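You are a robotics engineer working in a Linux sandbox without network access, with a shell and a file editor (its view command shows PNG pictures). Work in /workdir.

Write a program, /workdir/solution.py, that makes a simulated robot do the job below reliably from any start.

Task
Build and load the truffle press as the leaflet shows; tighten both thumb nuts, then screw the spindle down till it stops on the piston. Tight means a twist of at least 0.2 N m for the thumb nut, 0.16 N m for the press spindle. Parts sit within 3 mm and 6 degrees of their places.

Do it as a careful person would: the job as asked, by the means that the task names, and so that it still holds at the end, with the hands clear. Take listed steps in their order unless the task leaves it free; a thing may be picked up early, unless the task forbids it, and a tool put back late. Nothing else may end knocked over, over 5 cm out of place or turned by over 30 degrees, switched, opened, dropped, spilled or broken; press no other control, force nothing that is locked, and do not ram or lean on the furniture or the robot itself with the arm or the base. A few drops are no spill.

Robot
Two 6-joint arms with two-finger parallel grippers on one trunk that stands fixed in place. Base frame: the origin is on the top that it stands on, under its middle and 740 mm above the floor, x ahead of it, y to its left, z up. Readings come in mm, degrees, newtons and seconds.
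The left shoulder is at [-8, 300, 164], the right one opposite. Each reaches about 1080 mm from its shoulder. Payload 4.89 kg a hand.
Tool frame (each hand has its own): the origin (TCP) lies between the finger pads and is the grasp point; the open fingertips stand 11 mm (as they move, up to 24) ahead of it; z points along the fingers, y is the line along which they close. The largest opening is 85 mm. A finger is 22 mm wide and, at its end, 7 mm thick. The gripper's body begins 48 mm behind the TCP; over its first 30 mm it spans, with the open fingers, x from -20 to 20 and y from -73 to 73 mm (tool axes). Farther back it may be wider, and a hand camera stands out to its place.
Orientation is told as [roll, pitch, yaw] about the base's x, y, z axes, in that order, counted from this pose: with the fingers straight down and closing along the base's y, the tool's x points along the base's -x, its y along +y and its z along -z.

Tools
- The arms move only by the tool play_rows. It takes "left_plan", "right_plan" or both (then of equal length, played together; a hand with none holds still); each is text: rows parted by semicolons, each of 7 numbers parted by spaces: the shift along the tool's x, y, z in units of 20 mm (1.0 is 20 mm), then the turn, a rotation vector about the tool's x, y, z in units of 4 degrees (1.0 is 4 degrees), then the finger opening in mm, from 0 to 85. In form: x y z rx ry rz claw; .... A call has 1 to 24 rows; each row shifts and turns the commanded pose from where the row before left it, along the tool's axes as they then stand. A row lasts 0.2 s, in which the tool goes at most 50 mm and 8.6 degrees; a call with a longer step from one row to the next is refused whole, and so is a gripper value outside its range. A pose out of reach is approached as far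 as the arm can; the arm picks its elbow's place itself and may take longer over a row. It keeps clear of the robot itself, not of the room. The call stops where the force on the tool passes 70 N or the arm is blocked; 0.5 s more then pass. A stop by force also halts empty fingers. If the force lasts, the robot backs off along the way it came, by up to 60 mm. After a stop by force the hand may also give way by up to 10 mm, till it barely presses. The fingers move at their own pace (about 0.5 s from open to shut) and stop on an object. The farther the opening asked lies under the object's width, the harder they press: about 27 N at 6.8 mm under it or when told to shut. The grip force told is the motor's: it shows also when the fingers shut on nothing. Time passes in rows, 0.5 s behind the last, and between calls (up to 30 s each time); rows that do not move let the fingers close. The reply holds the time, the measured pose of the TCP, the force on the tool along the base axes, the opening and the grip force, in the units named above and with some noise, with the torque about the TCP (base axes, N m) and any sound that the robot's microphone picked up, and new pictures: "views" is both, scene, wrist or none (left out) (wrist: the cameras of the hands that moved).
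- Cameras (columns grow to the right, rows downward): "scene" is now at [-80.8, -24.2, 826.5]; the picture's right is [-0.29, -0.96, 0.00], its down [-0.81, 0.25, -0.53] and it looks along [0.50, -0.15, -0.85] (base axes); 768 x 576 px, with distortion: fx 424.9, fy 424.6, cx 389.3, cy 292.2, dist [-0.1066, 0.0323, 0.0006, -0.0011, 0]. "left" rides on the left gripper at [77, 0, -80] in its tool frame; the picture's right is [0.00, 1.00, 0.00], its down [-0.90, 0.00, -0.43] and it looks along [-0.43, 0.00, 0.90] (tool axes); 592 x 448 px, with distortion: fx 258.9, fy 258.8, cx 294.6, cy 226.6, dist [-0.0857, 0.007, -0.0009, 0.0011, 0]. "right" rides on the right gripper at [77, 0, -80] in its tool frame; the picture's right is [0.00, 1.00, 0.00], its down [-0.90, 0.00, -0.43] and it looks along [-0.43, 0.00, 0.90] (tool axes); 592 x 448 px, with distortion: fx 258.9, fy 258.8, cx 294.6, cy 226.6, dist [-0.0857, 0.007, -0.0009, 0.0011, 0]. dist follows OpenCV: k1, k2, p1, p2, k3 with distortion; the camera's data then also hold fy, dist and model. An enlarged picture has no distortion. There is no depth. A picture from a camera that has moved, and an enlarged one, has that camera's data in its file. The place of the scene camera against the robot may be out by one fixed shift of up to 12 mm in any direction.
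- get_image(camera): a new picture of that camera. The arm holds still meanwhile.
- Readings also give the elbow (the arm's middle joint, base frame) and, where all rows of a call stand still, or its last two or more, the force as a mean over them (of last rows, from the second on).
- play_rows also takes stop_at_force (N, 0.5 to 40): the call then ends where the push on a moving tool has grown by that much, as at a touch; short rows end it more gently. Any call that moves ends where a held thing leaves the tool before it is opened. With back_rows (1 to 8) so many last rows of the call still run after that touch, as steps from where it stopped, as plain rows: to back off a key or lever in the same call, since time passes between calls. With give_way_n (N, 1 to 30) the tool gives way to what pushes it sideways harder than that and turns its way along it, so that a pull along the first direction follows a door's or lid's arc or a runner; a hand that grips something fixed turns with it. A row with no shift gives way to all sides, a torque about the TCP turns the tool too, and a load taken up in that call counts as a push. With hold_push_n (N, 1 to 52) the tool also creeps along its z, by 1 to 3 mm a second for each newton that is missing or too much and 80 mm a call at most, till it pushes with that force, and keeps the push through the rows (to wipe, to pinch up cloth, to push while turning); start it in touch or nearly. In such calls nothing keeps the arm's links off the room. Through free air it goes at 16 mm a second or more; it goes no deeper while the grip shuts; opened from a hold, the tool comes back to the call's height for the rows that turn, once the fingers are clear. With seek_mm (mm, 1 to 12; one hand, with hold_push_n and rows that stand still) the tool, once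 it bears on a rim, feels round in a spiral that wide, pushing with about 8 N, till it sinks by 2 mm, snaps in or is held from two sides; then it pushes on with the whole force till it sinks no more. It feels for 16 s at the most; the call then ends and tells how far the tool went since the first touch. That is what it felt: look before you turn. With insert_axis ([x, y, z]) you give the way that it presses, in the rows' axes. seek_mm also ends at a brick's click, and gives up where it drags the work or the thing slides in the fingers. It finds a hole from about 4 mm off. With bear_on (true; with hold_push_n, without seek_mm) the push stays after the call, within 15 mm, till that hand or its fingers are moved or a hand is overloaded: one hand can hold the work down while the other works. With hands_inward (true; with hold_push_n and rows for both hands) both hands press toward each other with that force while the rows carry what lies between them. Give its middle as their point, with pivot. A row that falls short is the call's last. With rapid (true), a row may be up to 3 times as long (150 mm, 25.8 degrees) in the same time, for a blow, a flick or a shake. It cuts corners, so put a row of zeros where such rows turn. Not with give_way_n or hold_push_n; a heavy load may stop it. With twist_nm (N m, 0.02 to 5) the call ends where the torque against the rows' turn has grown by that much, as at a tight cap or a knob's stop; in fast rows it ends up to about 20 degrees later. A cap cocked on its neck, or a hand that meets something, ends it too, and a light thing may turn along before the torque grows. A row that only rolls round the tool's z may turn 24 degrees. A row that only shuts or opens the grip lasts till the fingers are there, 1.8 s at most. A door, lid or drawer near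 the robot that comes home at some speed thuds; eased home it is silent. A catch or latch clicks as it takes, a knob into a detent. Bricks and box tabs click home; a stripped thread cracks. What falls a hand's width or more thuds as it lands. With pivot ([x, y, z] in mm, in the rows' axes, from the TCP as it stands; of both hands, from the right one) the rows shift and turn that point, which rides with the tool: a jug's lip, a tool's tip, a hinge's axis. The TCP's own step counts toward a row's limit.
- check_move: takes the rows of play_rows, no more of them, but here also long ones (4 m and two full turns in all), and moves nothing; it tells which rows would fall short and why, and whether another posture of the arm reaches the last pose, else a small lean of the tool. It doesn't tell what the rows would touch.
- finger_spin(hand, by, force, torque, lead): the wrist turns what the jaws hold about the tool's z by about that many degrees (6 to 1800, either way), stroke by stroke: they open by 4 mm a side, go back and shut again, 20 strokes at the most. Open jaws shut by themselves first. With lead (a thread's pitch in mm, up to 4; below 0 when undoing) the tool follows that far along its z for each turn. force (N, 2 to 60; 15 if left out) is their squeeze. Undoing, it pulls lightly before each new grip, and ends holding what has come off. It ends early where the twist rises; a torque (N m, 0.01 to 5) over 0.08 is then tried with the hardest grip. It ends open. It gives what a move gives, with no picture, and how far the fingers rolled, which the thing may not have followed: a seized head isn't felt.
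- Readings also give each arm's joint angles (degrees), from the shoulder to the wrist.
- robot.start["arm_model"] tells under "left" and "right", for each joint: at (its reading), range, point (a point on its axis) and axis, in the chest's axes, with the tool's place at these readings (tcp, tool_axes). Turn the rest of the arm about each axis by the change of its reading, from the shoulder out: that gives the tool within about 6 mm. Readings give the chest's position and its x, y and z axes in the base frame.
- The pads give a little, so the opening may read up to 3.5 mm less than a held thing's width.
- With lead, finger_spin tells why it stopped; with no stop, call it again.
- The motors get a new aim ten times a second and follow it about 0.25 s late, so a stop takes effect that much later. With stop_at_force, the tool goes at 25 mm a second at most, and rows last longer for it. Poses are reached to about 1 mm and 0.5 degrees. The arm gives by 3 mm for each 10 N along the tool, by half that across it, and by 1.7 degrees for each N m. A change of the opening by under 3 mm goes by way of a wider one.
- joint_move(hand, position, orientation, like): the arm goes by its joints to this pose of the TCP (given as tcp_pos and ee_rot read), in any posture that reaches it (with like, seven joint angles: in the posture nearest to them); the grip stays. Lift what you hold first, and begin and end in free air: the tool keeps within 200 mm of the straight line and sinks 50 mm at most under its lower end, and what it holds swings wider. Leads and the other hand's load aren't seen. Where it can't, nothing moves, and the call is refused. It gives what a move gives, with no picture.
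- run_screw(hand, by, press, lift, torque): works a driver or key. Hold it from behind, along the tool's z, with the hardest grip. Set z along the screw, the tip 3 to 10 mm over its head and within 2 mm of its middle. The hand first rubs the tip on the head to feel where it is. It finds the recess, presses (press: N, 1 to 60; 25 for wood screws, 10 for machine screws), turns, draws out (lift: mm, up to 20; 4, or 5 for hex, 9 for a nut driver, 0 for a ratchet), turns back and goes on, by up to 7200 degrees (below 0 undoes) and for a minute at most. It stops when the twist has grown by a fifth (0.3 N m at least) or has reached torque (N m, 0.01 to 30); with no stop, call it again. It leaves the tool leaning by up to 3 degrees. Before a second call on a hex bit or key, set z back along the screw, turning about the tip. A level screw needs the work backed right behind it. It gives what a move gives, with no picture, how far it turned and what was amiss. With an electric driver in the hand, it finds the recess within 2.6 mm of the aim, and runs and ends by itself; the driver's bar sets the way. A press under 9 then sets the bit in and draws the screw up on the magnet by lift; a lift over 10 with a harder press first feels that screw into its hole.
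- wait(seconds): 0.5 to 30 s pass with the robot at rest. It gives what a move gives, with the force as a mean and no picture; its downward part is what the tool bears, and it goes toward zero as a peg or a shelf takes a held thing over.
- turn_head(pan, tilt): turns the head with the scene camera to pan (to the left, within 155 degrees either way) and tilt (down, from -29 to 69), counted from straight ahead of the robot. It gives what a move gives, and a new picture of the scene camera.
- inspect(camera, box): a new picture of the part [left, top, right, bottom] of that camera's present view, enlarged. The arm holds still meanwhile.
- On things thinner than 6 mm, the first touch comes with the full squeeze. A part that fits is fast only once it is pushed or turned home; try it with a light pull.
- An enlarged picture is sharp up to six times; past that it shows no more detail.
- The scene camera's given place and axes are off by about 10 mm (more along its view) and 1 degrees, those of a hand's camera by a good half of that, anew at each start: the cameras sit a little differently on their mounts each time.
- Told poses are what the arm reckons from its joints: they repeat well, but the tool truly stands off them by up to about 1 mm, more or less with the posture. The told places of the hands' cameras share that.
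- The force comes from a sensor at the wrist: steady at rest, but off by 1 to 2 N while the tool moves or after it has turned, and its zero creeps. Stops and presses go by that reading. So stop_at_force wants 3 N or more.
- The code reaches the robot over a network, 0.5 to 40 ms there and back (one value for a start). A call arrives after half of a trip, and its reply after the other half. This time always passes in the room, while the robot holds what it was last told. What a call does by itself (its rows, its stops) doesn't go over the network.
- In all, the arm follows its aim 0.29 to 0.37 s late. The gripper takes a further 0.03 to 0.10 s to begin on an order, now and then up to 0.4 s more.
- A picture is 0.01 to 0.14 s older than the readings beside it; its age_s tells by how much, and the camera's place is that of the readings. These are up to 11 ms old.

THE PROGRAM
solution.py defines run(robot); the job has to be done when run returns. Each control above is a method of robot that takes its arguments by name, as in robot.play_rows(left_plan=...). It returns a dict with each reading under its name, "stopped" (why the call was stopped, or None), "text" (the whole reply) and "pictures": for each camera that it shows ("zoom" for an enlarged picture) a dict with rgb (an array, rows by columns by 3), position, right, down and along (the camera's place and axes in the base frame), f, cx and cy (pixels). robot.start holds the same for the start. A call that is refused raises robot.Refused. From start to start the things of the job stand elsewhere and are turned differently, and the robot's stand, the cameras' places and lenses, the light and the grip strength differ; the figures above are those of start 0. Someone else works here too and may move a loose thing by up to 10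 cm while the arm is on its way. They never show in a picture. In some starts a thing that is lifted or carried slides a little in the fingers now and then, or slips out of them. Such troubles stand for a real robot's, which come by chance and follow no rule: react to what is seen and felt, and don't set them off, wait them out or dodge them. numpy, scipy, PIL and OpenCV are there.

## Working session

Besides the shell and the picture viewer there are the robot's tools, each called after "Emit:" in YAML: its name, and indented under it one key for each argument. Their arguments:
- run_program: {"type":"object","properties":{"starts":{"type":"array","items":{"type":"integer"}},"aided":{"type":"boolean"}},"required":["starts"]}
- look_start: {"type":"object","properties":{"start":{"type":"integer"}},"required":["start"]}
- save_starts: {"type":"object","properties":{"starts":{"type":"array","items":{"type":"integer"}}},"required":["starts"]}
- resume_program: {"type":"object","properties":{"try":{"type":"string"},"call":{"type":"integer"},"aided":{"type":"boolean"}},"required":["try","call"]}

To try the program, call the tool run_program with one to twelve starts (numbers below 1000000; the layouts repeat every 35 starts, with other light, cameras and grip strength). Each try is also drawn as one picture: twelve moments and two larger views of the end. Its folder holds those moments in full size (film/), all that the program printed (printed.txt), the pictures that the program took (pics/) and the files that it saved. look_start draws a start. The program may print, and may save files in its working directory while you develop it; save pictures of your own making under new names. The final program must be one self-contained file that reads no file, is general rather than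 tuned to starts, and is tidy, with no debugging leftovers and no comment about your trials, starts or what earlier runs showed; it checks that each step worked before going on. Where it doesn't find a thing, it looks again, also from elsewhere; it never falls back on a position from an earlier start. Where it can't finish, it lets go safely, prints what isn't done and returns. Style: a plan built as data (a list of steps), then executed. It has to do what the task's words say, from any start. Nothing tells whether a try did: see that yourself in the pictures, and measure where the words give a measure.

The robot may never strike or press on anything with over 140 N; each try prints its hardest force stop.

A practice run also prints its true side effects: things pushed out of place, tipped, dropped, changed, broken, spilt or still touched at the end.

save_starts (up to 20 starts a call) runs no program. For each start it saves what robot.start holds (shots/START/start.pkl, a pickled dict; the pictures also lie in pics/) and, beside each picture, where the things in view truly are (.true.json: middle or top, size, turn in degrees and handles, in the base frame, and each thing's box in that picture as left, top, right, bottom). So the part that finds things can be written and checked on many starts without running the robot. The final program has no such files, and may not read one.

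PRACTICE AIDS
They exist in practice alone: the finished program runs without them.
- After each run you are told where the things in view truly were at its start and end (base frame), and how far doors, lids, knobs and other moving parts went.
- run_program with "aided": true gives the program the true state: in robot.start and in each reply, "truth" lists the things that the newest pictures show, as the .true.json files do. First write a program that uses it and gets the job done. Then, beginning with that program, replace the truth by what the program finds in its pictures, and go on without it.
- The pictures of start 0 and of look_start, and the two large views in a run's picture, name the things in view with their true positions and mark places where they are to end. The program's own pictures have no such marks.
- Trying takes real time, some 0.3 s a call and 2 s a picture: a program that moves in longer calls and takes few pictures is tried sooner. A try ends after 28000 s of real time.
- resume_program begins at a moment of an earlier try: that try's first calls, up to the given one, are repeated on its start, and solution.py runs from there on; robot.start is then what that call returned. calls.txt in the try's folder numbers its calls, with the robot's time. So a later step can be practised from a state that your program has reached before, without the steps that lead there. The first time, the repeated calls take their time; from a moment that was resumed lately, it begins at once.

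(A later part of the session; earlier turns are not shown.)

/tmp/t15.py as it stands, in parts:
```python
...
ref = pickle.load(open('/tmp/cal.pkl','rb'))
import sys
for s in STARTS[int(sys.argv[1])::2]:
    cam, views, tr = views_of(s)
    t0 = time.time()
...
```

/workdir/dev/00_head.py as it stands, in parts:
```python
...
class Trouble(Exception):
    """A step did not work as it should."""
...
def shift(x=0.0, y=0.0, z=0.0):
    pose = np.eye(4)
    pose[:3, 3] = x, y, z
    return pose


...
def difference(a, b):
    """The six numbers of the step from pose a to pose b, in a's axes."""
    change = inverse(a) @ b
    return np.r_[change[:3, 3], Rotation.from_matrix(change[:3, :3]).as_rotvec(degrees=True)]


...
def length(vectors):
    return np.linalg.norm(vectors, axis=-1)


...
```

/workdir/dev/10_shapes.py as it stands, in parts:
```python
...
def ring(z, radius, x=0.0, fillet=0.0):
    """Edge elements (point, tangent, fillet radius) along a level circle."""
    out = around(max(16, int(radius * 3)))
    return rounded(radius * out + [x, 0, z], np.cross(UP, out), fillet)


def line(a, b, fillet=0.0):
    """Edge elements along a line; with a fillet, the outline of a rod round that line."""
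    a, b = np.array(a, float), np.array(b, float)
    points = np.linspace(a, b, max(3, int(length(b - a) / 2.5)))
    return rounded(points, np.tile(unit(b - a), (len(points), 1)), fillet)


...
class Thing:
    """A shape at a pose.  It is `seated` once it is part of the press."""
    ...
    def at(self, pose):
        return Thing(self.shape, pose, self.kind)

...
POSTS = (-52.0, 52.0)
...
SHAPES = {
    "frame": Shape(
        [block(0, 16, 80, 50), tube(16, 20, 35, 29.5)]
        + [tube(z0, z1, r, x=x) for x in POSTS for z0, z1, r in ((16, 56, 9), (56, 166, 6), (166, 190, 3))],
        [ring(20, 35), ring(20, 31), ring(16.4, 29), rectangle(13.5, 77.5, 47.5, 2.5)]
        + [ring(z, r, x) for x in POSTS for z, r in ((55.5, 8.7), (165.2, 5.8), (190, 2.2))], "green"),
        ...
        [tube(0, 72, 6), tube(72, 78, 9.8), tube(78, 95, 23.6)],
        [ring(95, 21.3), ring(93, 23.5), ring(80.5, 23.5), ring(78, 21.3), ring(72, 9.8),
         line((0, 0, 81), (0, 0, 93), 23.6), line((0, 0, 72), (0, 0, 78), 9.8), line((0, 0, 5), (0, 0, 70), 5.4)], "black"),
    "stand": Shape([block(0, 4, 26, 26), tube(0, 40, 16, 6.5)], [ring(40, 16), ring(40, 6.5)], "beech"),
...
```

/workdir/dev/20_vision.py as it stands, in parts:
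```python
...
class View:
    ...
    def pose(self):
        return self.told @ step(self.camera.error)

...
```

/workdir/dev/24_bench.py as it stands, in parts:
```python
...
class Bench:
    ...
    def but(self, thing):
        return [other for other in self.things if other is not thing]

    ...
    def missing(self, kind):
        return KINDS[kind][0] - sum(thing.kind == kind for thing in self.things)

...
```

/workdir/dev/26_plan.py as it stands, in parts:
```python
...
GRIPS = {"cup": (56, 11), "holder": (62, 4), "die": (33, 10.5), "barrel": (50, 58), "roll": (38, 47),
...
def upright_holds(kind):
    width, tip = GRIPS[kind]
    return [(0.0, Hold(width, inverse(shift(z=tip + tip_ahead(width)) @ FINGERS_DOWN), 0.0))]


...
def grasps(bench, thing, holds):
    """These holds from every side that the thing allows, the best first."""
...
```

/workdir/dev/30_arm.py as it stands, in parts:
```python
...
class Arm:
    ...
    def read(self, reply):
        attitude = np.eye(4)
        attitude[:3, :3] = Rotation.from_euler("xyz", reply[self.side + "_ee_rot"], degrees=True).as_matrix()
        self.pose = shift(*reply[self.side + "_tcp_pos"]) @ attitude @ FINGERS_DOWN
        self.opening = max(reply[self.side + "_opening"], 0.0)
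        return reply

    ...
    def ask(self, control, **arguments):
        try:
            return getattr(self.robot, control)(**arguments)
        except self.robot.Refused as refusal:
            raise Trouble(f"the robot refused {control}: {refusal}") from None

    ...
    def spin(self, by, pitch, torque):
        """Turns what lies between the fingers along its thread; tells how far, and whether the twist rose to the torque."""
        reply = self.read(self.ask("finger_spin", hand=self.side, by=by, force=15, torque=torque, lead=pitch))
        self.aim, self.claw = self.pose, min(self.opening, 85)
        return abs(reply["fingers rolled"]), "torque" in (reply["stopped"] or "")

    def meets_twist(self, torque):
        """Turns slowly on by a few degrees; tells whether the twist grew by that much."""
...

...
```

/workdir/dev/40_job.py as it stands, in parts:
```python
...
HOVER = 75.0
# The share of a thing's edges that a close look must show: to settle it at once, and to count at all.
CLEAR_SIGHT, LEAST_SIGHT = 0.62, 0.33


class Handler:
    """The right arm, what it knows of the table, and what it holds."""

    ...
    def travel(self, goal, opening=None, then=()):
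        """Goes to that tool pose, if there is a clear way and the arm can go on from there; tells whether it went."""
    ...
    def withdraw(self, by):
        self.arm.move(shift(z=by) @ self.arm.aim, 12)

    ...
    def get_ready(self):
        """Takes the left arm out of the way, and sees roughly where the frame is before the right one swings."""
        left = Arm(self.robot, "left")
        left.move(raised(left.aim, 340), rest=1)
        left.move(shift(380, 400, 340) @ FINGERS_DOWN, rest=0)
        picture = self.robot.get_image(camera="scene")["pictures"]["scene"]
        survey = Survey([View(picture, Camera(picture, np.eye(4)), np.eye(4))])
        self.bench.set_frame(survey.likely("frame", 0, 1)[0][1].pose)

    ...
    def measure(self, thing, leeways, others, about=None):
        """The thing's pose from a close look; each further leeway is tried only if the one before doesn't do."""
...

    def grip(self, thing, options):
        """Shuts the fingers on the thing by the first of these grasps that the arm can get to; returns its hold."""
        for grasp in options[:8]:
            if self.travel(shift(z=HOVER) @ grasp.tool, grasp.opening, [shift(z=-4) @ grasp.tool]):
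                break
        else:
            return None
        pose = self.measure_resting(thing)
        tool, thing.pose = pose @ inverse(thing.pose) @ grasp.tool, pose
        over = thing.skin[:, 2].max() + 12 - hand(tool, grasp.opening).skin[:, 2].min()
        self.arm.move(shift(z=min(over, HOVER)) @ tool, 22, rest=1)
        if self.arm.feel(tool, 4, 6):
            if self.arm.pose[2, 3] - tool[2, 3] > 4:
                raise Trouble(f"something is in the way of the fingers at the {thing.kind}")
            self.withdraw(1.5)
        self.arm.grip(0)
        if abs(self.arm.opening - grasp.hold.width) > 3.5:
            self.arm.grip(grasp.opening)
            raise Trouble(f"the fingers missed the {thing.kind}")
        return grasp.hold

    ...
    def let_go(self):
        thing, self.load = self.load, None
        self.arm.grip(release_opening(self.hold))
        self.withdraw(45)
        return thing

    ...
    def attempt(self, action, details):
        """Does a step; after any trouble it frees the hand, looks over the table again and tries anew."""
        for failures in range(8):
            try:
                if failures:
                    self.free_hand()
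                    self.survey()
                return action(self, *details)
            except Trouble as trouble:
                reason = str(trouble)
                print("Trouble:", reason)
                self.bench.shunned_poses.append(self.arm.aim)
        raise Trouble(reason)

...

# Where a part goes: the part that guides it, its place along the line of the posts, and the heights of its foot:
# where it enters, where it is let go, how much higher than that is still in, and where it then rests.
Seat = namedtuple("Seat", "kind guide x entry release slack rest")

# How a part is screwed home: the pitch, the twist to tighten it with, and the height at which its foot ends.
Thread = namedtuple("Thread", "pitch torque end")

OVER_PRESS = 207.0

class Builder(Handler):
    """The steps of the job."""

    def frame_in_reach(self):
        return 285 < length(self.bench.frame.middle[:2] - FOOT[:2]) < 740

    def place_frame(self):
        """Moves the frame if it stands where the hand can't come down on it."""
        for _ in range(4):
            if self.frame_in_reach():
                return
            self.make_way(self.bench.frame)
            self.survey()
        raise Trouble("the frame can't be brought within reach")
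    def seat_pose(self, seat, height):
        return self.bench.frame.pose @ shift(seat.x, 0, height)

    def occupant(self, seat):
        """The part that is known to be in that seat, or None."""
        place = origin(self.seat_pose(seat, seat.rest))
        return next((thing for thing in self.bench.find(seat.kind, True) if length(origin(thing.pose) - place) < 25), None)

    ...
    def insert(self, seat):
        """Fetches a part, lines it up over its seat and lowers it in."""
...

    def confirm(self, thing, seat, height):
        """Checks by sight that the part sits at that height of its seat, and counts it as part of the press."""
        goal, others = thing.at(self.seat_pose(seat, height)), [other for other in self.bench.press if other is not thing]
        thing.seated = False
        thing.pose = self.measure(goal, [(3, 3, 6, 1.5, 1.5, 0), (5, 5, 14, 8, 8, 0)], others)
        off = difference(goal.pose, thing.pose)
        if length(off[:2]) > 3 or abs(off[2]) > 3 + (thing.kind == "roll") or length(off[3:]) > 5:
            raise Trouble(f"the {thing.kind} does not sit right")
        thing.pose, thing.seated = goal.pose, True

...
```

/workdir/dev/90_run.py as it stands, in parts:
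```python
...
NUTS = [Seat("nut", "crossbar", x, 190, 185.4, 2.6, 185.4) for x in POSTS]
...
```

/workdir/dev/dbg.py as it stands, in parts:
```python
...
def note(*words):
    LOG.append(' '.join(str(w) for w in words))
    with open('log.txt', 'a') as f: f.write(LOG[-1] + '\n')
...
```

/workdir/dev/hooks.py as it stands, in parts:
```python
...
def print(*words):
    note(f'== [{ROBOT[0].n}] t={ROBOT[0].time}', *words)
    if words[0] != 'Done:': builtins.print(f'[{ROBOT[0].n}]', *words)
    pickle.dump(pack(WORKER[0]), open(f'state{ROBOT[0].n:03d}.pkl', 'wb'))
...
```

```bash
cd /workdir; cat dev/26_plan.py dev/30_arm.py dev/hooks.py dev/x.sh dev/l.sh
```

```text
# ---------------------------------------------------------------- choosing grasps and ways

LIMB_RADII = np.array([75.0, 64.0, 58.0, 48.0, 46.0, 46.0, 46.0])
HEAD_POLE = np.array([[0.0, 0.0, 0.0], [-60.0, 0.0, 820.0]])

# How each part is held to be put in: its width there, and the height of the fingertips over its foot.
GRIPS = {"cup": (56, 11), "holder": (62, 4), "die": (33, 10.5), "barrel": (50, 58), "roll": (38, 47),
         "piston": (22, 14), "crossbar": (30, 2.5), "nut": (27.6, 4), "spindle": (47, 79)}

Hold = namedtuple("Hold", "width held cost")
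Grasp = namedtuple("Grasp", "cost hold tool opening")


def off_line(points, ends):
    """The least distance of the points from the line between two ends."""
    way = ends[1] - ends[0]
    return length(points - ends[0] - np.clip((points - ends[0]) @ way / (way @ way), 0, 1)[:, None] * way).min()


def strain(tool):
    """0 for a pose that the arm takes with ease, more near its limits, infinite past them."""
    (swing, rise, fold, wrist, bend, roll), ends = limbs(tool)
    skin, outer = apply(tool, gripper(60).skin[::5]), np.linspace(ends[2:, 0], ends[2:, 1], 12).reshape(-1, 3)
    angles = [158 - fold, (fold - 12) / 3, 160 - abs(swing), rise + 80, wrist + 55, 68 - abs(bend - 90), 171 - abs(roll)]
    gaps = [off_line(skin, ends[0]) - 90, off_line(skin, ends[1]) - 84, off_line(skin, ends[2]) - 80,
            off_line(skin, ends[3]) - 48, off_line(skin, HEAD_POLE) - 60, off_line(outer, HEAD_POLE) - 110]
    margins = np.r_[angles, np.divide(gaps, 4)]
    return np.maximum(6 - margins, 0).sum() / 2 if margins.min() > 0 else np.inf


def clearance(points, radii, things):
    """The least gap, counted up to 30 mm, between balls round the points and the things."""
    least, radii = 30.0, np.broadcast_to(radii, len(points))
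    for thing in things:
        near = length(points - thing.middle) < thing.shape.radius + radii + least
        if near.any():
            least = min(least, (thing.distance(points[near]) - radii[near]).min())
    return least


def room(tool, points, things):
    """The least gap of the arm, and of these points that ride on the tool, to the things and to the table."""
    ends = limbs(tool)[1]
    middles, radii = np.linspace(ends[1:, 0], ends[1:, 1], 16).reshape(-1, 3), np.tile(LIMB_RADII[1:], 16)
    behind = apply(tool, points[points[:, 2] < -25])
    return min(clearance(apply(tool, points), 0.0, things), clearance(middles, radii, things),
               (middles[:, 2] - radii).min() - 10, behind[:, 2].min() - 3)


def risk(bench, points):
    """How much of these points lies where something unknown may stand."""
    under = (bench.skyline(points) > points[:, 2] + 1) & (length(points[:, :2] - FOOT[:2]) > 140)
    return np.clip(points[under, 2] / 60, 0.5, 3).sum() / 15


def pose_cost(bench, tool, opening, thing):
    """How awkward it is to have the hand there, at this thing."""
    cost = strain(tool)
    if cost < np.inf:
        skin = gripper(round(opening)).skin
        gap = room(tool, skin, bench.but(thing))
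        cost += np.inf if gap < 0.5 else (8 / gap) ** 2 + 6 * np.log1p(risk(bench, apply(tool, skin)) / 3)
        cost += 8 * sum(length(pose[:2, 3] - tool[:2, 3]) < 25 and length(difference(pose, tool)[3:]) < 25
                        for pose in bench.shunned_poses)
    return cost


def fits_round(thing, tool, width):
    """Whether the fingers can shut to this width with nothing else of the hand touching the thing."""
    return clearance(hand(tool, width + 2).skin, 0.0, [thing]) > 0


def upright_holds(kind):
    width, tip = GRIPS[kind]
    return [(0.0, Hold(width, inverse(shift(z=tip + tip_ahead(width)) @ FINGERS_DOWN), 0.0))]


@lru_cache(maxsize=None)
def leaning_holds(kind, tilt):
    """Ways to grip across a round stretch of a thing that rests at this tilt: (place of that axis, hold)."""
    shape, holds = SHAPES[kind], []
    tubes = shape.solids[shape.solids[:, 4] > 0]
    stretches = tubes[tubes[:, 4] == 6] if kind == "frame" else tubes[tubes[:, 4] > 10]
    for x, _, _, _, radius, _, low, high in stretches:
        core = Thing(Shape(tubes[tubes[:, 0] == x] - [x, 0, 0, 0, 0, 0, 0, 0]), resting(shape, tilt, 0))
        for slant, side in itertools.product(range(-70, 71, 10), (90, -90) if tilt % 180 else (90,)):
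            hold = best_hold(core, 2 * radius, low, high, turn(x=slant) @ turn(z=side) @ FINGERS_DOWN)
            if hold:
                holds.append((x, hold._replace(cost=hold.cost + abs(slant) / 12 + abs(x) / 8)))
    return holds


def best_hold(thing, width, low, high, attitude):
    """Places the pads, at this attitude of the tool, over as much of the stretch from low to high as they can."""
    tip = tip_ahead(width)
    axis = apply(thing.pose, np.arange(low + 0.5, high)[:, None] * UP)
    places = axis.mean(0) + np.mgrid[-50:51:2, 0:1, -70:41:2].reshape(3, -1).T @ attitude[:3, :3].T
    lowest = min(hand(attitude, opening).skin[:, 2].min() for opening in (width, min(width + 22, 85)))
    places = places[places[:, 2] + lowest > 2]
    local = (axis - places[:, None]) @ attitude[:3, :3]
    touch = ((np.abs(local[..., 0]) < 9.5) & (np.abs(local[..., 2] - tip + 18.5) < 17)).sum(1)
    costs = 15 / np.clip(touch, 1e-3, 24) + length(local - [0, 0, tip - 12]).min(1) / 10 + length(local.mean(1)) / 100
    for i in np.argsort(costs)[:150]:
        tool = shift(*places[i]) @ attitude
        if touch[i] >= 3 and fits_round(thing, tool, width):
            return Hold(width, inverse(tool) @ thing.pose, costs[i])
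    return None


def working_holds(thing):
    """The holds by which a thing, as it rests, can go straight into the press."""
    if standing(thing):
        return upright_holds(thing.kind)
    if thing.kind != "spindle" or not on_its_side(thing):
        return []
    return [(x, hold._replace(cost=hold.cost + lean(hold.held @ FINGERS_DOWN) / 8 + 15 * (hold.held[0, 3] < 0)))
            for x, hold in leaning_holds("spindle", 77)]


def grasps(bench, thing, holds):
    """These holds from every side that the thing allows, the best first."""
    found = []
    for (x, hold), spin in itertools.product(holds, [0] if on_its_side(thing) else range(0, 360, 10)):
        tool = thing.pose @ shift(x) @ turn(z=spin) @ inverse(hold.held)
        if thing.kind in LONG:
            hold = hold._replace(held=inverse(tool) @ thing.pose)
            if not fits_round(thing, tool, hold.width):
                continue
        for play, extra in ((22, 0), (11, 3)):
            opening = min(hold.width + play, 85)
            cost = pose_cost(bench, tool, opening, thing)
            if cost < np.inf:
                found.append(Grasp(hold.cost + cost + extra, hold, tool, opening))
            if cost < 5 or strain(tool) == np.inf:
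                break
    return sorted(found, key=lambda grasp: grasp.cost)


def release_opening(hold):
    return min(hold.width + 10, 85)


def ranked_goals(bench, thing, hold, goals):
    """Of the goals (cost, pose of the thing), those that can be reached with this hold, the best first."""
    costs = [(cost + pose_cost(bench, pose @ inverse(hold.held), release_opening(hold), thing), pose)
             for cost, pose in goals]
    return sorted((entry for entry in costs if entry[0] < np.inf), key=lambda entry: entry[0])


def carries(bench, thing, holds, goals_for):
    """Grasps from which the thing can be brought to one of the goals, the best first."""
    ranked, pairs = {}, []
    for grasp in grasps(bench, thing, holds):
        if len(pairs) > 30:
            break
        key = grasp.hold.held.tobytes()
        if key not in ranked:
            ranked[key] = ranked_goals(bench, thing, grasp.hold, goals_for(grasp.hold))
        pairs += [(grasp.cost + cost, grasp) for cost, _ in ranked[key][:1]]
    return [grasp for _, grasp in sorted(pairs, key=lambda pair: pair[0])]


def free_spots(gaps):
    """The most open places of the table that the hand reaches with ease."""
    spots = np.mgrid[150:640:10, -760:120:10, 0:1].reshape(3, -1).T.astype(float)
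    spots = spots[(np.abs(length(spots - FOOT) - 450) < 150) & (length(spots) > 220)]
    return spots[np.argsort(-gaps[cells_of(spots)])[:500]]


def rest_tilts(thing):
    """The tilts at which to put a thing down: as it belongs, or at least nearer to that than it lies."""
    if thing.kind == "spindle":
        return (77, 95, 115) if lean(thing.pose) > 130 else (77,)
    return [tilt for tilt in (0, 20, 35, 50, 65, 90) if tilt <= max(lean(thing.pose) - 60, 0)]


def table_goals(gaps, thing, hold):
    """For each way that this hold lets the thing be put down, the best place on the open table: (cost, pose)."""
    goals, spots, tilts = [], free_spots(gaps), rest_tilts(thing)
    for tilt in {side * tilt for tilt in tilts for side in (1, -1)}:
        pose = turn(*tilt * hold.held[1, :3]) @ shift(*-thing.shape.middle)
        pose = shift(z=-apply(pose, thing.shape.skin)[:, 2].min()) @ pose
        points = np.vstack([thing.at(pose).skin, hand(pose @ inverse(hold.held), release_opening(hold)).skin])
        points = points[points[:, 2] < 50]
        footprint = np.vstack([thinned(points, 60), points[cv2.convexHull(np.float32(points[:, :2]), returnPoints=False)[:, 0]]])
        for yaw in range(0, 360, 20):
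            gap = gaps[cells_of(spots[:, None] + apply(turn(z=yaw), footprint))].min(1)
            costs = (25 / np.clip(gap, 1, 55)) ** 2 + length(spots - thing.middle) / 300
            if gap[costs.argmin()] > 7:
                goals.append((costs.min() + (abs(tilt) - tilts[0]) / 3, shift(*spots[costs.argmin()]) @ turn(z=yaw) @ pose))
    return goals


def raised(pose, height):
    return shift(z=max(height - pose[2, 3], 0)) @ pose


def ways(bench, start, goal, points, things):
    """Clear ways from start to goal for these points on the tool, the lowest first: rows up, and rows across and down."""
    def clear(tool):
        placed = apply(tool, points)
        return (strain(tool) < np.inf and placed[:, 2].min() > 70 and risk(bench, placed - 10 * UP) < 0.3
                and clearance(placed, 0.0, things) > 12 and room(tool, points[:9], things) > 5)
    for height in np.arange(max(start[2, 3], goal[2, 3]), 520, 20):
        first, last = raised(start, height), raised(goal, height)
        if clear(last):
            swing, _, _, _, _, roll = (posture(first) + posture(last)) / 2
            detour = tool_pose([swing, 400, height, 0, 90, roll])
            for across in (sweep(first, last), sweep(first, detour) + sweep(detour, last)):
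                if all(map(clear, across)):
                    rise = between(start, first, 35) if height > start[2, 3] else []
                    yield rise, across[1::2] + [last] + between(last, goal, 35)

# ---------------------------------------------------------------- moving

class Arm:
    """One arm: keeps count of its commanded pose and of its latest readings."""

    def __init__(self, robot, side):
        self.robot, self.side = robot, side
        self.read(robot.start)
        self.aim, self.claw = self.pose, min(self.opening, 85)
        self.lens = robot.start["pictures"][side]
        self.camera = Camera(self.lens, self.pose)

    def read(self, reply):
        attitude = np.eye(4)
        attitude[:3, :3] = Rotation.from_euler("xyz", reply[self.side + "_ee_rot"], degrees=True).as_matrix()
        self.pose = shift(*reply[self.side + "_tcp_pos"]) @ attitude @ FINGERS_DOWN
        self.opening = max(reply[self.side + "_opening"], 0.0)
        return reply

    def rows(self, poses):
        changes = [difference(a, b) / [20, 20, 20, 4, 4, 4] for a, b in zip([self.aim] + poses, poses)]
        return {self.side + "_plan": "; ".join(" ".join(f"{value:.5f}" for value in (*change, self.claw))
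                                               for change in changes)}

    def ask(self, control, **arguments):
        try:
            return getattr(self.robot, control)(**arguments)
        except self.robot.Refused as refusal:
            raise Trouble(f"the robot refused {control}: {refusal}") from None

    def reaches(self, poses):
        try:
            return "fall short" not in self.ask("check_move", **self.rows(list(thinned(np.array(poses), 24))))["text"]
        except Trouble:
            return False

    def play(self, poses, **options):
        """Runs through the poses, a row each; tells why it was stopped, if it was."""
        for first in range(0, len(poses), 24):
            part = poses[first:first + 24]
            reply = self.read(self.ask("play_rows", **self.rows(part), **options))
            stopped = reply["stopped"] or ("out of reach" if "out of reach" in reply["text"] else None)
            self.aim = self.pose if stopped or {"hold_push_n", "twist_nm"} & set(options) else part[-1]
            if stopped and "left the tool" in stopped:
                raise Trouble("what the hand held has slipped out")
            if stopped:
                return stopped
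        return None

    def follow(self, poses, rest=3):
        """Goes through free air and comes to rest."""
        stopped = self.play(poses + poses[-1:] * rest)
        if stopped:
            raise Trouble(f"the {self.side} arm was stopped: {stopped}")
        self.aim = self.aim @ step(0.3 * difference(self.aim, self.pose) * (rest >= 3))

    def move(self, goal, most=45.0, rest=3):
        self.follow(between(self.aim, goal, most), rest)

    def feel(self, goal, most, force):
        """Goes slowly to the goal, or till it touches."""
        return self.play(between(self.aim, goal, most) + [goal], stop_at_force=force)

    def settle(self, goal):
        """Takes up what the joints' friction leaves of a move; it comes from above each time."""
        for _ in range(3):
            if length(origin(self.pose)[:2] - origin(goal)[:2]) < 0.45 and length(difference(self.pose, goal)[3:]) < 0.4:
                break
            self.aim = self.pose
            self.play([shift(z=4) @ goal, shift(z=2) @ goal, goal, goal])

    def grip(self, opening):
        self.claw = opening
        self.play([self.aim] * 2)

    def seek(self):
        """Bears down lightly and feels round for the hole."""
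        self.play([self.aim] * 2, hold_push_n=10, seek_mm=2.5, insert_axis=(-self.aim[2, :3]).tolist())

    def spin(self, by, pitch, torque):
        """Turns what lies between the fingers along its thread; tells how far, and whether the twist rose to the torque."""
        reply = self.read(self.ask("finger_spin", hand=self.side, by=by, force=15, torque=torque, lead=pitch))
        self.aim, self.claw = self.pose, min(self.opening, 85)
        return abs(reply["fingers rolled"]), "torque" in (reply["stopped"] or "")

    def meets_twist(self, torque):
        """Turns slowly on by a few degrees; tells whether the twist grew by that much."""
        return "torque" in (self.play(between(self.aim, self.aim @ turn(z=6), most_turn=0.251), twist_nm=torque) or "")

    def view(self, picture):
        return View(picture, self.camera, self.pose, [hand(self.pose, min(self.opening, 85))])

    def look(self):
        return self.view(self.ask("get_image", camera=self.side)["pictures"][self.side])

    def zoom(self, points, margin):
        """An enlarged picture of the part of the view that holds these points, with a margin in mm."""
        whole = self.view(self.lens)
        pixels = np.clip(whole.project(points), 0, whole.size)
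        low, high = pixels.min(0), pixels.max(0)
        half = whole.size * np.clip(((high - low + 2 * margin / whole.scale(points.mean(0))) / whole.size).max(), 1 / 6, 1) / 2
        middle = np.clip((low + high) / 2, half, whole.size - half)
        box = [int(round(value)) for value in (*(middle - half), *(middle + half))]
        return self.view(self.ask("inspect", camera=self.side, box=box)["pictures"]["zoom"])


# ---- development hooks: log every call and every fit, save the state after each step
ROBOT = [None]
def truth_of(thing):
    T = [t for t in ROBOT[0].truth if t['name'] == TRUE[thing.kind]]
    if not T: return ''
    t = min(T, key=lambda t: length(thing.middle - t['centre']))
    return f"err {thing.middle - t['centre']} true tilt {t['tilt']} yaw {t['yaw']}"
def keep_view(v):
    return dict(png=cv2.imencode('.png', v.rgb)[1], pic={'f': v.focal[0], 'fy': v.focal[1], 'cx': v.centre[0], 'cy': v.centre[1], 'dist': v.distortion}, tool=v.in_the_way[0].pose, opening=WORKER[0].arm.opening,
                mount=v.camera.mount, error=v.camera.error.copy())
_locate = locate
def locate(view, thing, leeway, others=(), about=None):
    f = _locate(view, thing, leeway, others, about); t = thing.at(f.pose); inhand = about is WORKER[0].arm.pose
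    note(f"   FIT[{ROBOT[0].n}] {thing.kind}{' inhand' if inhand else ''} s{f.support:.2f} d{difference(thing.pose, f.pose) if not inhand else difference(about, f.pose @ inverse(thing.pose) @ about)} at {six(f.pose)}", truth_of(t))
    draw(view, [t], f'v{ROBOT[0].n:03d}_{thing.kind}.jpg')
    with open('fits.pkl', 'ab') as out:
        pickle.dump(dict(n=ROBOT[0].n, view=keep_view(view), kind=thing.kind, pose=thing.pose, leeway=leeway, others=[(o.kind, o.pose) for o in others], about=about, inhand=inhand, found=f.pose, support=f.support,
                         truth=[q for q in ROBOT[0].truth if q['name'] == TRUE[thing.kind]]), out)
    return f
_take_in = Bench.take_in
def take_in(self, views, *a):
    t0 = time.process_time()
    pickle.dump([({'rgb': v.rgb, 'f': v.focal[0], 'fy': v.focal[1], 'cx': v.centre[0], 'cy': v.centre[1], 'dist': v.distortion}, v.in_the_way[0].pose) for v in views] + [pack(WORKER[0])], open(f'survey{ROBOT[0].n:03d}.pkl', 'wb'))
    _take_in(self, views, *a)
    note(f'   SURVEY[{ROBOT[0].n}] {len(views)} views {time.process_time() - t0:.0f}s cam', views[0].camera.error, '; '.join(f"{t.kind} {np.round(t.middle).astype(int)}" + (f' t{lean(t.pose):.0f}' if lean(t.pose) > 2 else '') for t in self.things if not t.seated or t.kind == 'frame'))
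Bench.take_in = take_in
def pack(w):
    return dict(things=[(t.kind, t.pose, t.seated) for t in w.bench.things], heights=zlib.compress(w.bench.heights.tobytes()), error=w.arm.camera.error, mount=w.arm.camera.mount,
                calibrated=w.arm.camera.calibrated, aim=w.arm.aim, claw=w.arm.claw, n=ROBOT[0].n)
def unpack(w, st):
    w.bench.things = []
    for k, T, seated in st['things']: t = Thing(SHAPES[k], T, k); t.seated = seated; w.bench.things.append(t)
    w.bench.heights = np.frombuffer(zlib.decompress(st['heights']), np.float32).reshape(CELLS).copy()
    w.arm.camera.error, w.arm.camera.calibrated, w.arm.aim, w.arm.claw = st['error'], st['calibrated'], st['aim'], st['claw']
WORKER = [None]
_init = Builder.__init__
def init(self, robot):
    _init(self, robot); WORKER[0] = self
Builder.__init__ = init
import builtins
def print(*words):
    note(f'== [{ROBOT[0].n}] t={ROBOT[0].time}', *words)
    if words[0] != 'Done:': builtins.print(f'[{ROBOT[0].n}]', *words)
    pickle.dump(pack(WORKER[0]), open(f'state{ROBOT[0].n:03d}.pkl', 'wb'))
_run = run
def run(robot):
    ROBOT[0] = robot = Logged(robot)
    try: (work if 'work' in globals() else _run)(robot)
    except Exception:
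        note(traceback.format_exc()); builtins.print(traceback.format_exc()[-150:])
    builtins.print('cpu %.0f' % time.process_time(), 'steps', sum('Done:' in l for l in LOG))
def go_on(w, first):
    for name, action, *details in PLAN[first:]:
        w.attempt(action, details); print('Done:', name)
    w.stand_clear()
def tr(*kinds):
    for t in ROBOT[0].truth:
        if t['name'] in [TRUE[k] for k in kinds]: note('   TRUTH', t['name'], t['centre'], t['yaw'], t['tilt'])
def resumed(robot):
    st = pickle.loads(base64.b64decode(STATE))
    robot.start = {**robot.start, 'pictures': robot.get_image(camera='right')['pictures']}; robot.n = st['n'] + 1
    w = Builder(robot); unpack(w, st)
    return w
#!/bin/bash
# development build: program + logging hooks + given files; STATE=path embeds a saved state for resume_program
cd /workdir; cat dev/[0-9]*.py dev/dbg.py dev/hooks.py "$@" > solution.py
[ -n "$STATE" ] && echo "STATE = '$(base64 -w0 $STATE)'" >> solution.py
python3 -m py_compile solution.py
#!/bin/bash
# compact log: dev/l.sh RUN_startS [width]
sed 's/stopped in row/SIR/; s/the commanded pose now lies.*//; s/the twist at the wrist rose to the torque asked for/TORQUE/; s/(right hand)//; s/  */ /g' /workdir/runs/$1/log.txt | cut -c1-${2:-260}
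```

```bash
cd /workdir; python3 - <<'EOF'
import re
p='dev/10_shapes.py'; s=open(p).read()
s=s.replace("[ring(95, 21.3), ring(93, 23.5), ring(80.5, 23.5), ring(78, 21.3), ring(72, 9.8),\n         line((0, 0, 81), (0, 0, 93), 23.6)",
            "[ring(95, 21), ring(93, 23.2), ring(80.5, 23.2), ring(78, 21), ring(72, 9.8),\n         line((0, 0, 81), (0, 0, 93), 23.4)")
open(p,'w').write(s)

p='dev/40_job.py'; s=open(p).read()
s=s.replace('''picture = self.robot.get_image(camera="scene")["pictures"]["scene"]''','''picture = left.ask("get_image", camera="scene")["pictures"]["scene"]''')
s=s.replace('''            except Trouble as trouble:
                reason = str(trouble)''','''            except MISHAPS as trouble:
                reason = str(trouble)''')
s=s.replace('''            except Trouble as trouble:
                print("Trouble:", trouble)''','''            except MISHAPS as trouble:
                print("Trouble:", trouble)''')
s=s.replace('''CLEAR_SIGHT, LEAST_SIGHT = 0.62, 0.33
''','''CLEAR_SIGHT, LEAST_SIGHT = 0.62, 0.33

# What a step may end with: a check that failed, or a picture that the sums can make nothing of.
MISHAPS = (Trouble, ValueError, IndexError, cv2.error)
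''')
a=s.index("# Where a part goes:"); b=s.index("OVER_PRESS =")
s=s[:a]+'''# Where a part goes: the part that guides it, its place along the line of the posts, and the heights of its foot:
# where it enters, where it is let go, how much higher than that is still in, where it then rests, and where it ends.
Seat = namedtuple("Seat", "kind guide x entry release slack rest end")

'''+s[b:]
s=s.replace('''    """The steps of the job."""

''','''    """The steps of the job."""

    unsure_seat = None

''')
a=s.index("    def confirm(self")
s=s[:a]+'''    def sits(self, thing, seat, low, high):
        """Looks where the part is.  It counts as seated if its foot is between those heights of the seat."""
        expected = thing.at(self.seat_pose(seat, (low + high) / 2))
        leeways = [(3, 3, 6 + (high - low) / 2, 1.5, 1.5, 0), (5, 5, 14, 8, 8, 0)]
        thing.pose = self.measure(expected, leeways, [other for other in self.bench.press if other is not thing])
        goal = self.seat_pose(seat, np.clip(thing.pose[2, 3], low, high))
        off = difference(goal, thing.pose)
        thing.seated = length(off[:2]) < 3 and abs(off[2]) < 3 + (thing.kind == "roll") and length(off[3:]) < 5
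        if thing.seated:
            thing.pose = goal
        return thing.seated

    def confirm(self, thing, seat, height):
        self.unsure_seat = seat
        if not self.sits(thing, seat, height, height):
            raise Trouble(f"the {thing.kind} does not sit right")
        self.unsure_seat = None

    def look_in_seat(self, seat):
        """Sees anew what the seat holds; a part that is there but sits askew counts as loose."""
        self.bench.things = self.bench.but(self.occupant(seat))
        thing = Thing(SHAPES[seat.kind], self.seat_pose(seat, seat.rest), seat.kind)
        self.bench.things.append(thing)
        try:
            self.hover(grasps(self.bench, thing.at(self.seat_pose(seat, seat.entry + 30)), upright_holds(seat.kind)), 20)
            self.sits(thing, seat, seat.end, seat.rest)
        except Trouble:
            self.bench.things.remove(thing)

    def put_in(self, seat):
        if seat is self.unsure_seat or self.bench.missing(seat.kind):
            self.look_in_seat(seat)
        if not self.occupant(seat):
            self.insert(seat)
            self.confirm(self.let_go(), seat, seat.rest)
        self.unsure_seat = None

    def screw_home(self, seat, pitch, torque):
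        """Grips the part from above, turns it till it is tight, and proves the twist with a turn of its own."""
        if seat is self.unsure_seat:
            self.put_in(seat)
        thing, self.unsure_seat = self.occupant(seat), seat
        if not self.grip(thing, grasps(self.bench, thing, upright_holds(seat.kind))):
            raise Trouble(f"the {seat.kind} can't be gripped from above")
        tight = False
        for _ in range(6):
            turned, risen = self.arm.spin(900, pitch, torque)
            thing.pose = shift(z=-min(pitch * turned / 360, thing.pose[2, 3] - seat.end)) @ thing.pose
            if risen:
                self.arm.grip(0)
                tight = self.arm.meets_twist(torque)
            if tight:
                break
        self.arm.grip(GRIPS[seat.kind][0] + 14)
        self.withdraw(45)
        if not tight:
            raise Trouble(f"the {seat.kind} does not get tight")
        self.confirm(thing, seat, seat.end)

'''
s=s.replace('''    def grip(self, thing, options):
        """Shuts the fingers on the thing by the first of these grasps that the arm can get to; returns its hold."""
        for grasp in options[:8]:
            if self.travel(shift(z=HOVER) @ grasp.tool, grasp.opening, [shift(z=-4) @ grasp.tool]):
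                break
        else:
            return None
''','''    def hover(self, options, height):
        """Goes to that height over the first of these grasps that the arm can get to, and returns it."""
        for grasp in options[:8]:
            if self.travel(shift(z=height) @ grasp.tool, grasp.opening, [shift(z=-4) @ grasp.tool]):
                return grasp
        return None

    def grip(self, thing, options):
        """Shuts the fingers on the thing by one of these grasps, and returns its hold."""
        grasp = self.hover(options, HOVER)
        if not grasp:
            return None
''')
open(p,'w').write(s)

p='dev/90_run.py'; s=open(p).read()
a=s.index("NUTS = "); b=s.index("def run")
s=s[:a]+'''NUTS = [Seat("nut", "crossbar", x, 190, 185.4, 2.6, 185.4, 180) for x in POSTS]
SPINDLE = Seat("spindle", "crossbar", 0, 180, 173, 3.5, 173, 158)

# Each step: what it brings about, how it is done, and with what.  A thread is given by its pitch and a twist in N m.
PLAN = [
    ("left hand out of the way", Builder.get_ready),
    ("parts found", Builder.survey),
    ("frame within reach", Builder.place_frame),
    ("catch cup in the ring", Builder.put_in, Seat("cup", "frame", 0, 20, 16, 2, 16, 16)),
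    ("die holder over the posts", Builder.put_in, Seat("holder", "frame", 0, 166, 56, 3, 56, 56)),
    ("die in its holder", Builder.put_in, Seat("die", "holder", 0, 74, 68.5, 1.5, 60, 60)),
    ("barrel on the die", Builder.put_in, Seat("barrel", "holder", 0, 76, 64, 3, 64, 64)),
    ("paste roll in the barrel", Builder.put_in, Seat("roll", "barrel", 0, 144, 105, 10, 76, 76)),
    ("piston on the roll", Builder.put_in, Seat("piston", "barrel", 0, 144, 134, 4, 134, 134)),
    ("crossbar on the posts", Builder.put_in, Seat("crossbar", "frame", 0, 190, 166, 3, 166, 166)),
    ("first thumb nut on its stud", Builder.put_in, NUTS[0]),
    ("first thumb nut tight", Builder.screw_home, NUTS[0], 0.8, 0.3),
    ("second thumb nut on its stud", Builder.put_in, NUTS[1]),
    ("second thumb nut tight", Builder.screw_home, NUTS[1], 0.8, 0.3),
    ("spindle in the crossbar", Builder.put_in, SPINDLE),
    ("spindle down on the piston", Builder.screw_home, SPINDLE, 3, 0.25),
]


'''+s[b:]
open(p,'w').write(s)

p='dev/hooks.py'; s=open(p).read()
s=s.replace("    if words[0] != 'Done:': builtins.print","    import sys\n    if sys.exc_info()[0] not in (None, Trouble): note(traceback.format_exc())\n    if words[0] != 'Done:': builtins.print")
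open(p,'w').write(s)
EOF
cat dev/dbg.py; cat /tmp/t15.py
```

```text
# ---- development only
import pickle, time, os, traceback, base64, zlib
np.set_printoptions(precision=2, suppress=True, linewidth=170)
LOG = []
def note(*words):
    LOG.append(' '.join(str(w) for w in words))
    with open('log.txt', 'a') as f: f.write(LOG[-1] + '\n')
class Logged:
    def __init__(s, robot, n=0):
        s._r = robot; s.start = robot.start; s.Refused = robot.Refused; s.n = n; s.truth = []; s.time = 0
    def __getattr__(s, name):
        def call(**kw):
            r = getattr(s._r, name)(**kw); s.n += 1; s.truth = r.get('truth') or s.truth
            if 'right_tcp_pos' in r:
                s.time = r['time']; s.last = r
                h = 'left' if 'left_plan' in kw else 'right'
                extra = [l for l in r['text'].split('\n') if not l.startswith(('left_', 'right_', 'time', 'chest', 'head', 'right joints', 'left joints'))]
                extra = ' | '.join(extra).replace('the force on the tool changed by as much as was asked', 'TOUCH')
                opts = {k: (np.round(v, 2).tolist() if isinstance(v, list) else v) for k, v in kw.items() if not k.endswith('_plan') and k != 'hand'}
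                n = kw.get(h + '_plan', '').count(';') + 1
                note(f"  [{s.n}] {r['time']} {name[:6]}{n} {opts or ''} {r[h+'_tcp_pos']} {r[h+'_ee_rot']} F{r[h+'_contact_force']} M{r[h+'_moment']} o{r[h+'_opening']} g{r[h+'_grip_force']}".replace(', ', ' '), extra)
            elif name == 'check_move' and 'short' in r['text']: note(f'  [{s.n}] check', r['text'][:150])
            return r
        return call
def draw(view, things, name=None):
    im = view.rgb.copy()
    for t in things:
        P, _ = outline(view, t)
        for u in view.project(apply(t.pose, P)):
            cv2.circle(im, tuple(int(round(c * 16)) for c in u), 12, (255, 0, 255), -1, cv2.LINE_AA, 4)
    if name: cv2.imwrite(name, im[..., ::-1])
    return im
def six(T):
    return np.r_[T[:3, 3], Rotation.from_matrix(T[:3, :3]).as_euler('xyz', degrees=True)]
TRUE = {'frame': 'press frame', 'cup': 'catch cup', 'holder': 'die holder', 'die': 'brass die', 'barrel': 'press barrel', 'roll': 'chilled paste roll', 'piston': 'press piston',
        'crossbar': 'press crossbar', 'nut': 'thumb nut', 'spindle': 'press spindle', 'stand': 'spindle holder'}
def true_pose(t, kind):
    T = shift(*t['centre']) @ turn(z=t['yaw'])
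    if kind == 'spindle': T = T @ turn(x=t['tilt'])
    return T @ shift(*-SHAPES[kind].middle)
exec(open('/tmp/data.py').read())
cv2.setNumThreads(1)
ref = pickle.load(open('/tmp/cal.pkl','rb'))
import sys
for s in STARTS[int(sys.argv[1])::2]:
    cam, views, tr = views_of(s)
    t0 = time.time()
    B = Bench(); B.take_in(views)
    o = ''
    for t in B.things:
        d = min([length(t.middle - q['centre']) for q in tr if q['name'] == TRUE[t.kind]] + [99]); o += f"{t.kind[:3]} {d:.1f}" + (f" t{lean(t.pose):.0f}" if lean(t.pose) > 1 else '') + ', '
    print(s, '%.0fs' % (time.time() - t0), cam.error - ref[s][0], len(B.things), o)
    pickle.dump(([(t.kind, t.pose, t.seated) for t in B.things], B.heights), open(f'/tmp/bench{s}.pkl', 'wb'))
```

```bash
cd /workdir; python3 - <<'EOF'
p='dev/40_job.py'; s=open(p).read()
a=s.index("        thing = Thing(SHAPES[seat.kind], self.seat_pose(seat, seat.rest), seat.kind)"); b=s.index("    def put_in(self")
s=s[:a]+'''        thing = Thing(SHAPES[seat.kind], self.seat_pose(seat, seat.release), seat.kind)
        self.bench.things.insert(0, thing)
        if not self.hover(grasps(self.bench, thing, upright_holds(seat.kind)), 50):
            raise Trouble("there is no way to look into the press")
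        try:
            self.sits(thing, seat, seat.end, seat.rest)
        except Trouble:
            self.bench.things.remove(thing)

'''+s[b:]
open(p,'w').write(s)
EOF
(python3 /tmp/t15.py 0 > /tmp/a.txt & python3 /tmp/t15.py 1 > /tmp/b.txt; wait); cut -c1-260 /tmp/a.txt /tmp/b.txt; dev/x.sh
```

```text
0 14s [-0.22 -0.38 -0.35 -0.07  0.03 -0.01] 12 fra 0.3, sta 0.3, pis 0.4, hol 0.4, cup 0.3, bar 0.5, rol 1.2 t2, cro 0.5, nut 0.4, die 0.2, nut 0.5, spi 2.4 t78, 
2 14s [ 0.01 -0.66 -0.09 -0.11  0.   -0.03] 12 fra 0.8, sta 0.9, pis 0.9, hol 0.5, die 1.2, cro 0.7, nut 1.0, cup 1.3, bar 0.9, nut 0.9, rol 3.6 t5, spi 2.2 t78, 
5 13s [ 0.59 -1.13 -0.64 -0.19 -0.07 -0.07] 12 fra 0.6, pis 0.5, sta 0.2, hol 0.6, nut 0.5, cro 0.1, cup 0.8, bar 0.7, die 1.2, nut 0.6, rol 2.0 t4, spi 1.6 t78, 
9 13s [ 0.03 -0.42 -0.25 -0.07 -0.   -0.03] 12 fra 0.5, pis 0.5, sta 0.4, hol 0.1, cup 1.0, rol 1.5 t3, bar 0.9, die 1.1, nut 0.8, cro 0.7, nut 0.1, spi 2.7 t78, 
13 14s [-0.38  0.   -0.32 -0.01  0.05 -0.02] 12 fra 0.2, sta 0.2, hol 0.6, pis 0.2, bar 0.5, cup 0.2, die 0.5, cro 0.3, rol 0.9, nut 0.5, nut 0.4, spi 0.5 t76, 
1 14s [ 0.05  0.11 -0.45 -0.   -0.    0.  ] 12 fra 0.4, pis 0.2, sta 0.3, cup 0.2, bar 0.4, hol 0.5, nut 0.3, die 0.4, rol 2.4 t1, nut 0.2, cro 0.3, spi 2.9 t78, 
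3 12s [ 0.1   0.02 -0.11 -0.01 -0.01 -0.  ] 12 fra 0.8, hol 0.7, cup 0.7, pis 0.2, sta 1.0, die 1.0, rol 2.1, cro 0.1, bar 0.9, nut 0.2, nut 1.1, spi 0.8 t75, 
8 13s [-0.25 -0.32 -0.33 -0.06  0.04  0.01] 12 fra 0.8, sta 0.8, hol 0.3, pis 0.7, bar 0.3, cup 0.4, die 0.7, rol 1.8 t6, cro 1.1, nut 1.5, nut 1.3, spi 2.0 t76, 
10 14s [ 0.29 -0.08 -0.42 -0.04 -0.03  0.04] 12 fra 0.3, pis 0.8, cup 1.0, hol 0.9, die 1.1, cro 0.2, sta 0.9, bar 0.3, nut 0.4, nut 0.7, rol 1.9 t4, spi 0.9 t77, 
15 14s [ 0.04 -0.09 -0.39 -0.03 -0.01  0.01] 12 fra 0.5, sta 0.2, hol 0.4, cup 0.3, cro 0.7, bar 0.3, pis 0.5, rol 0.7 t2, nut 0.3, die 0.6, nut 0.4, spi 10.0 t74, 
```

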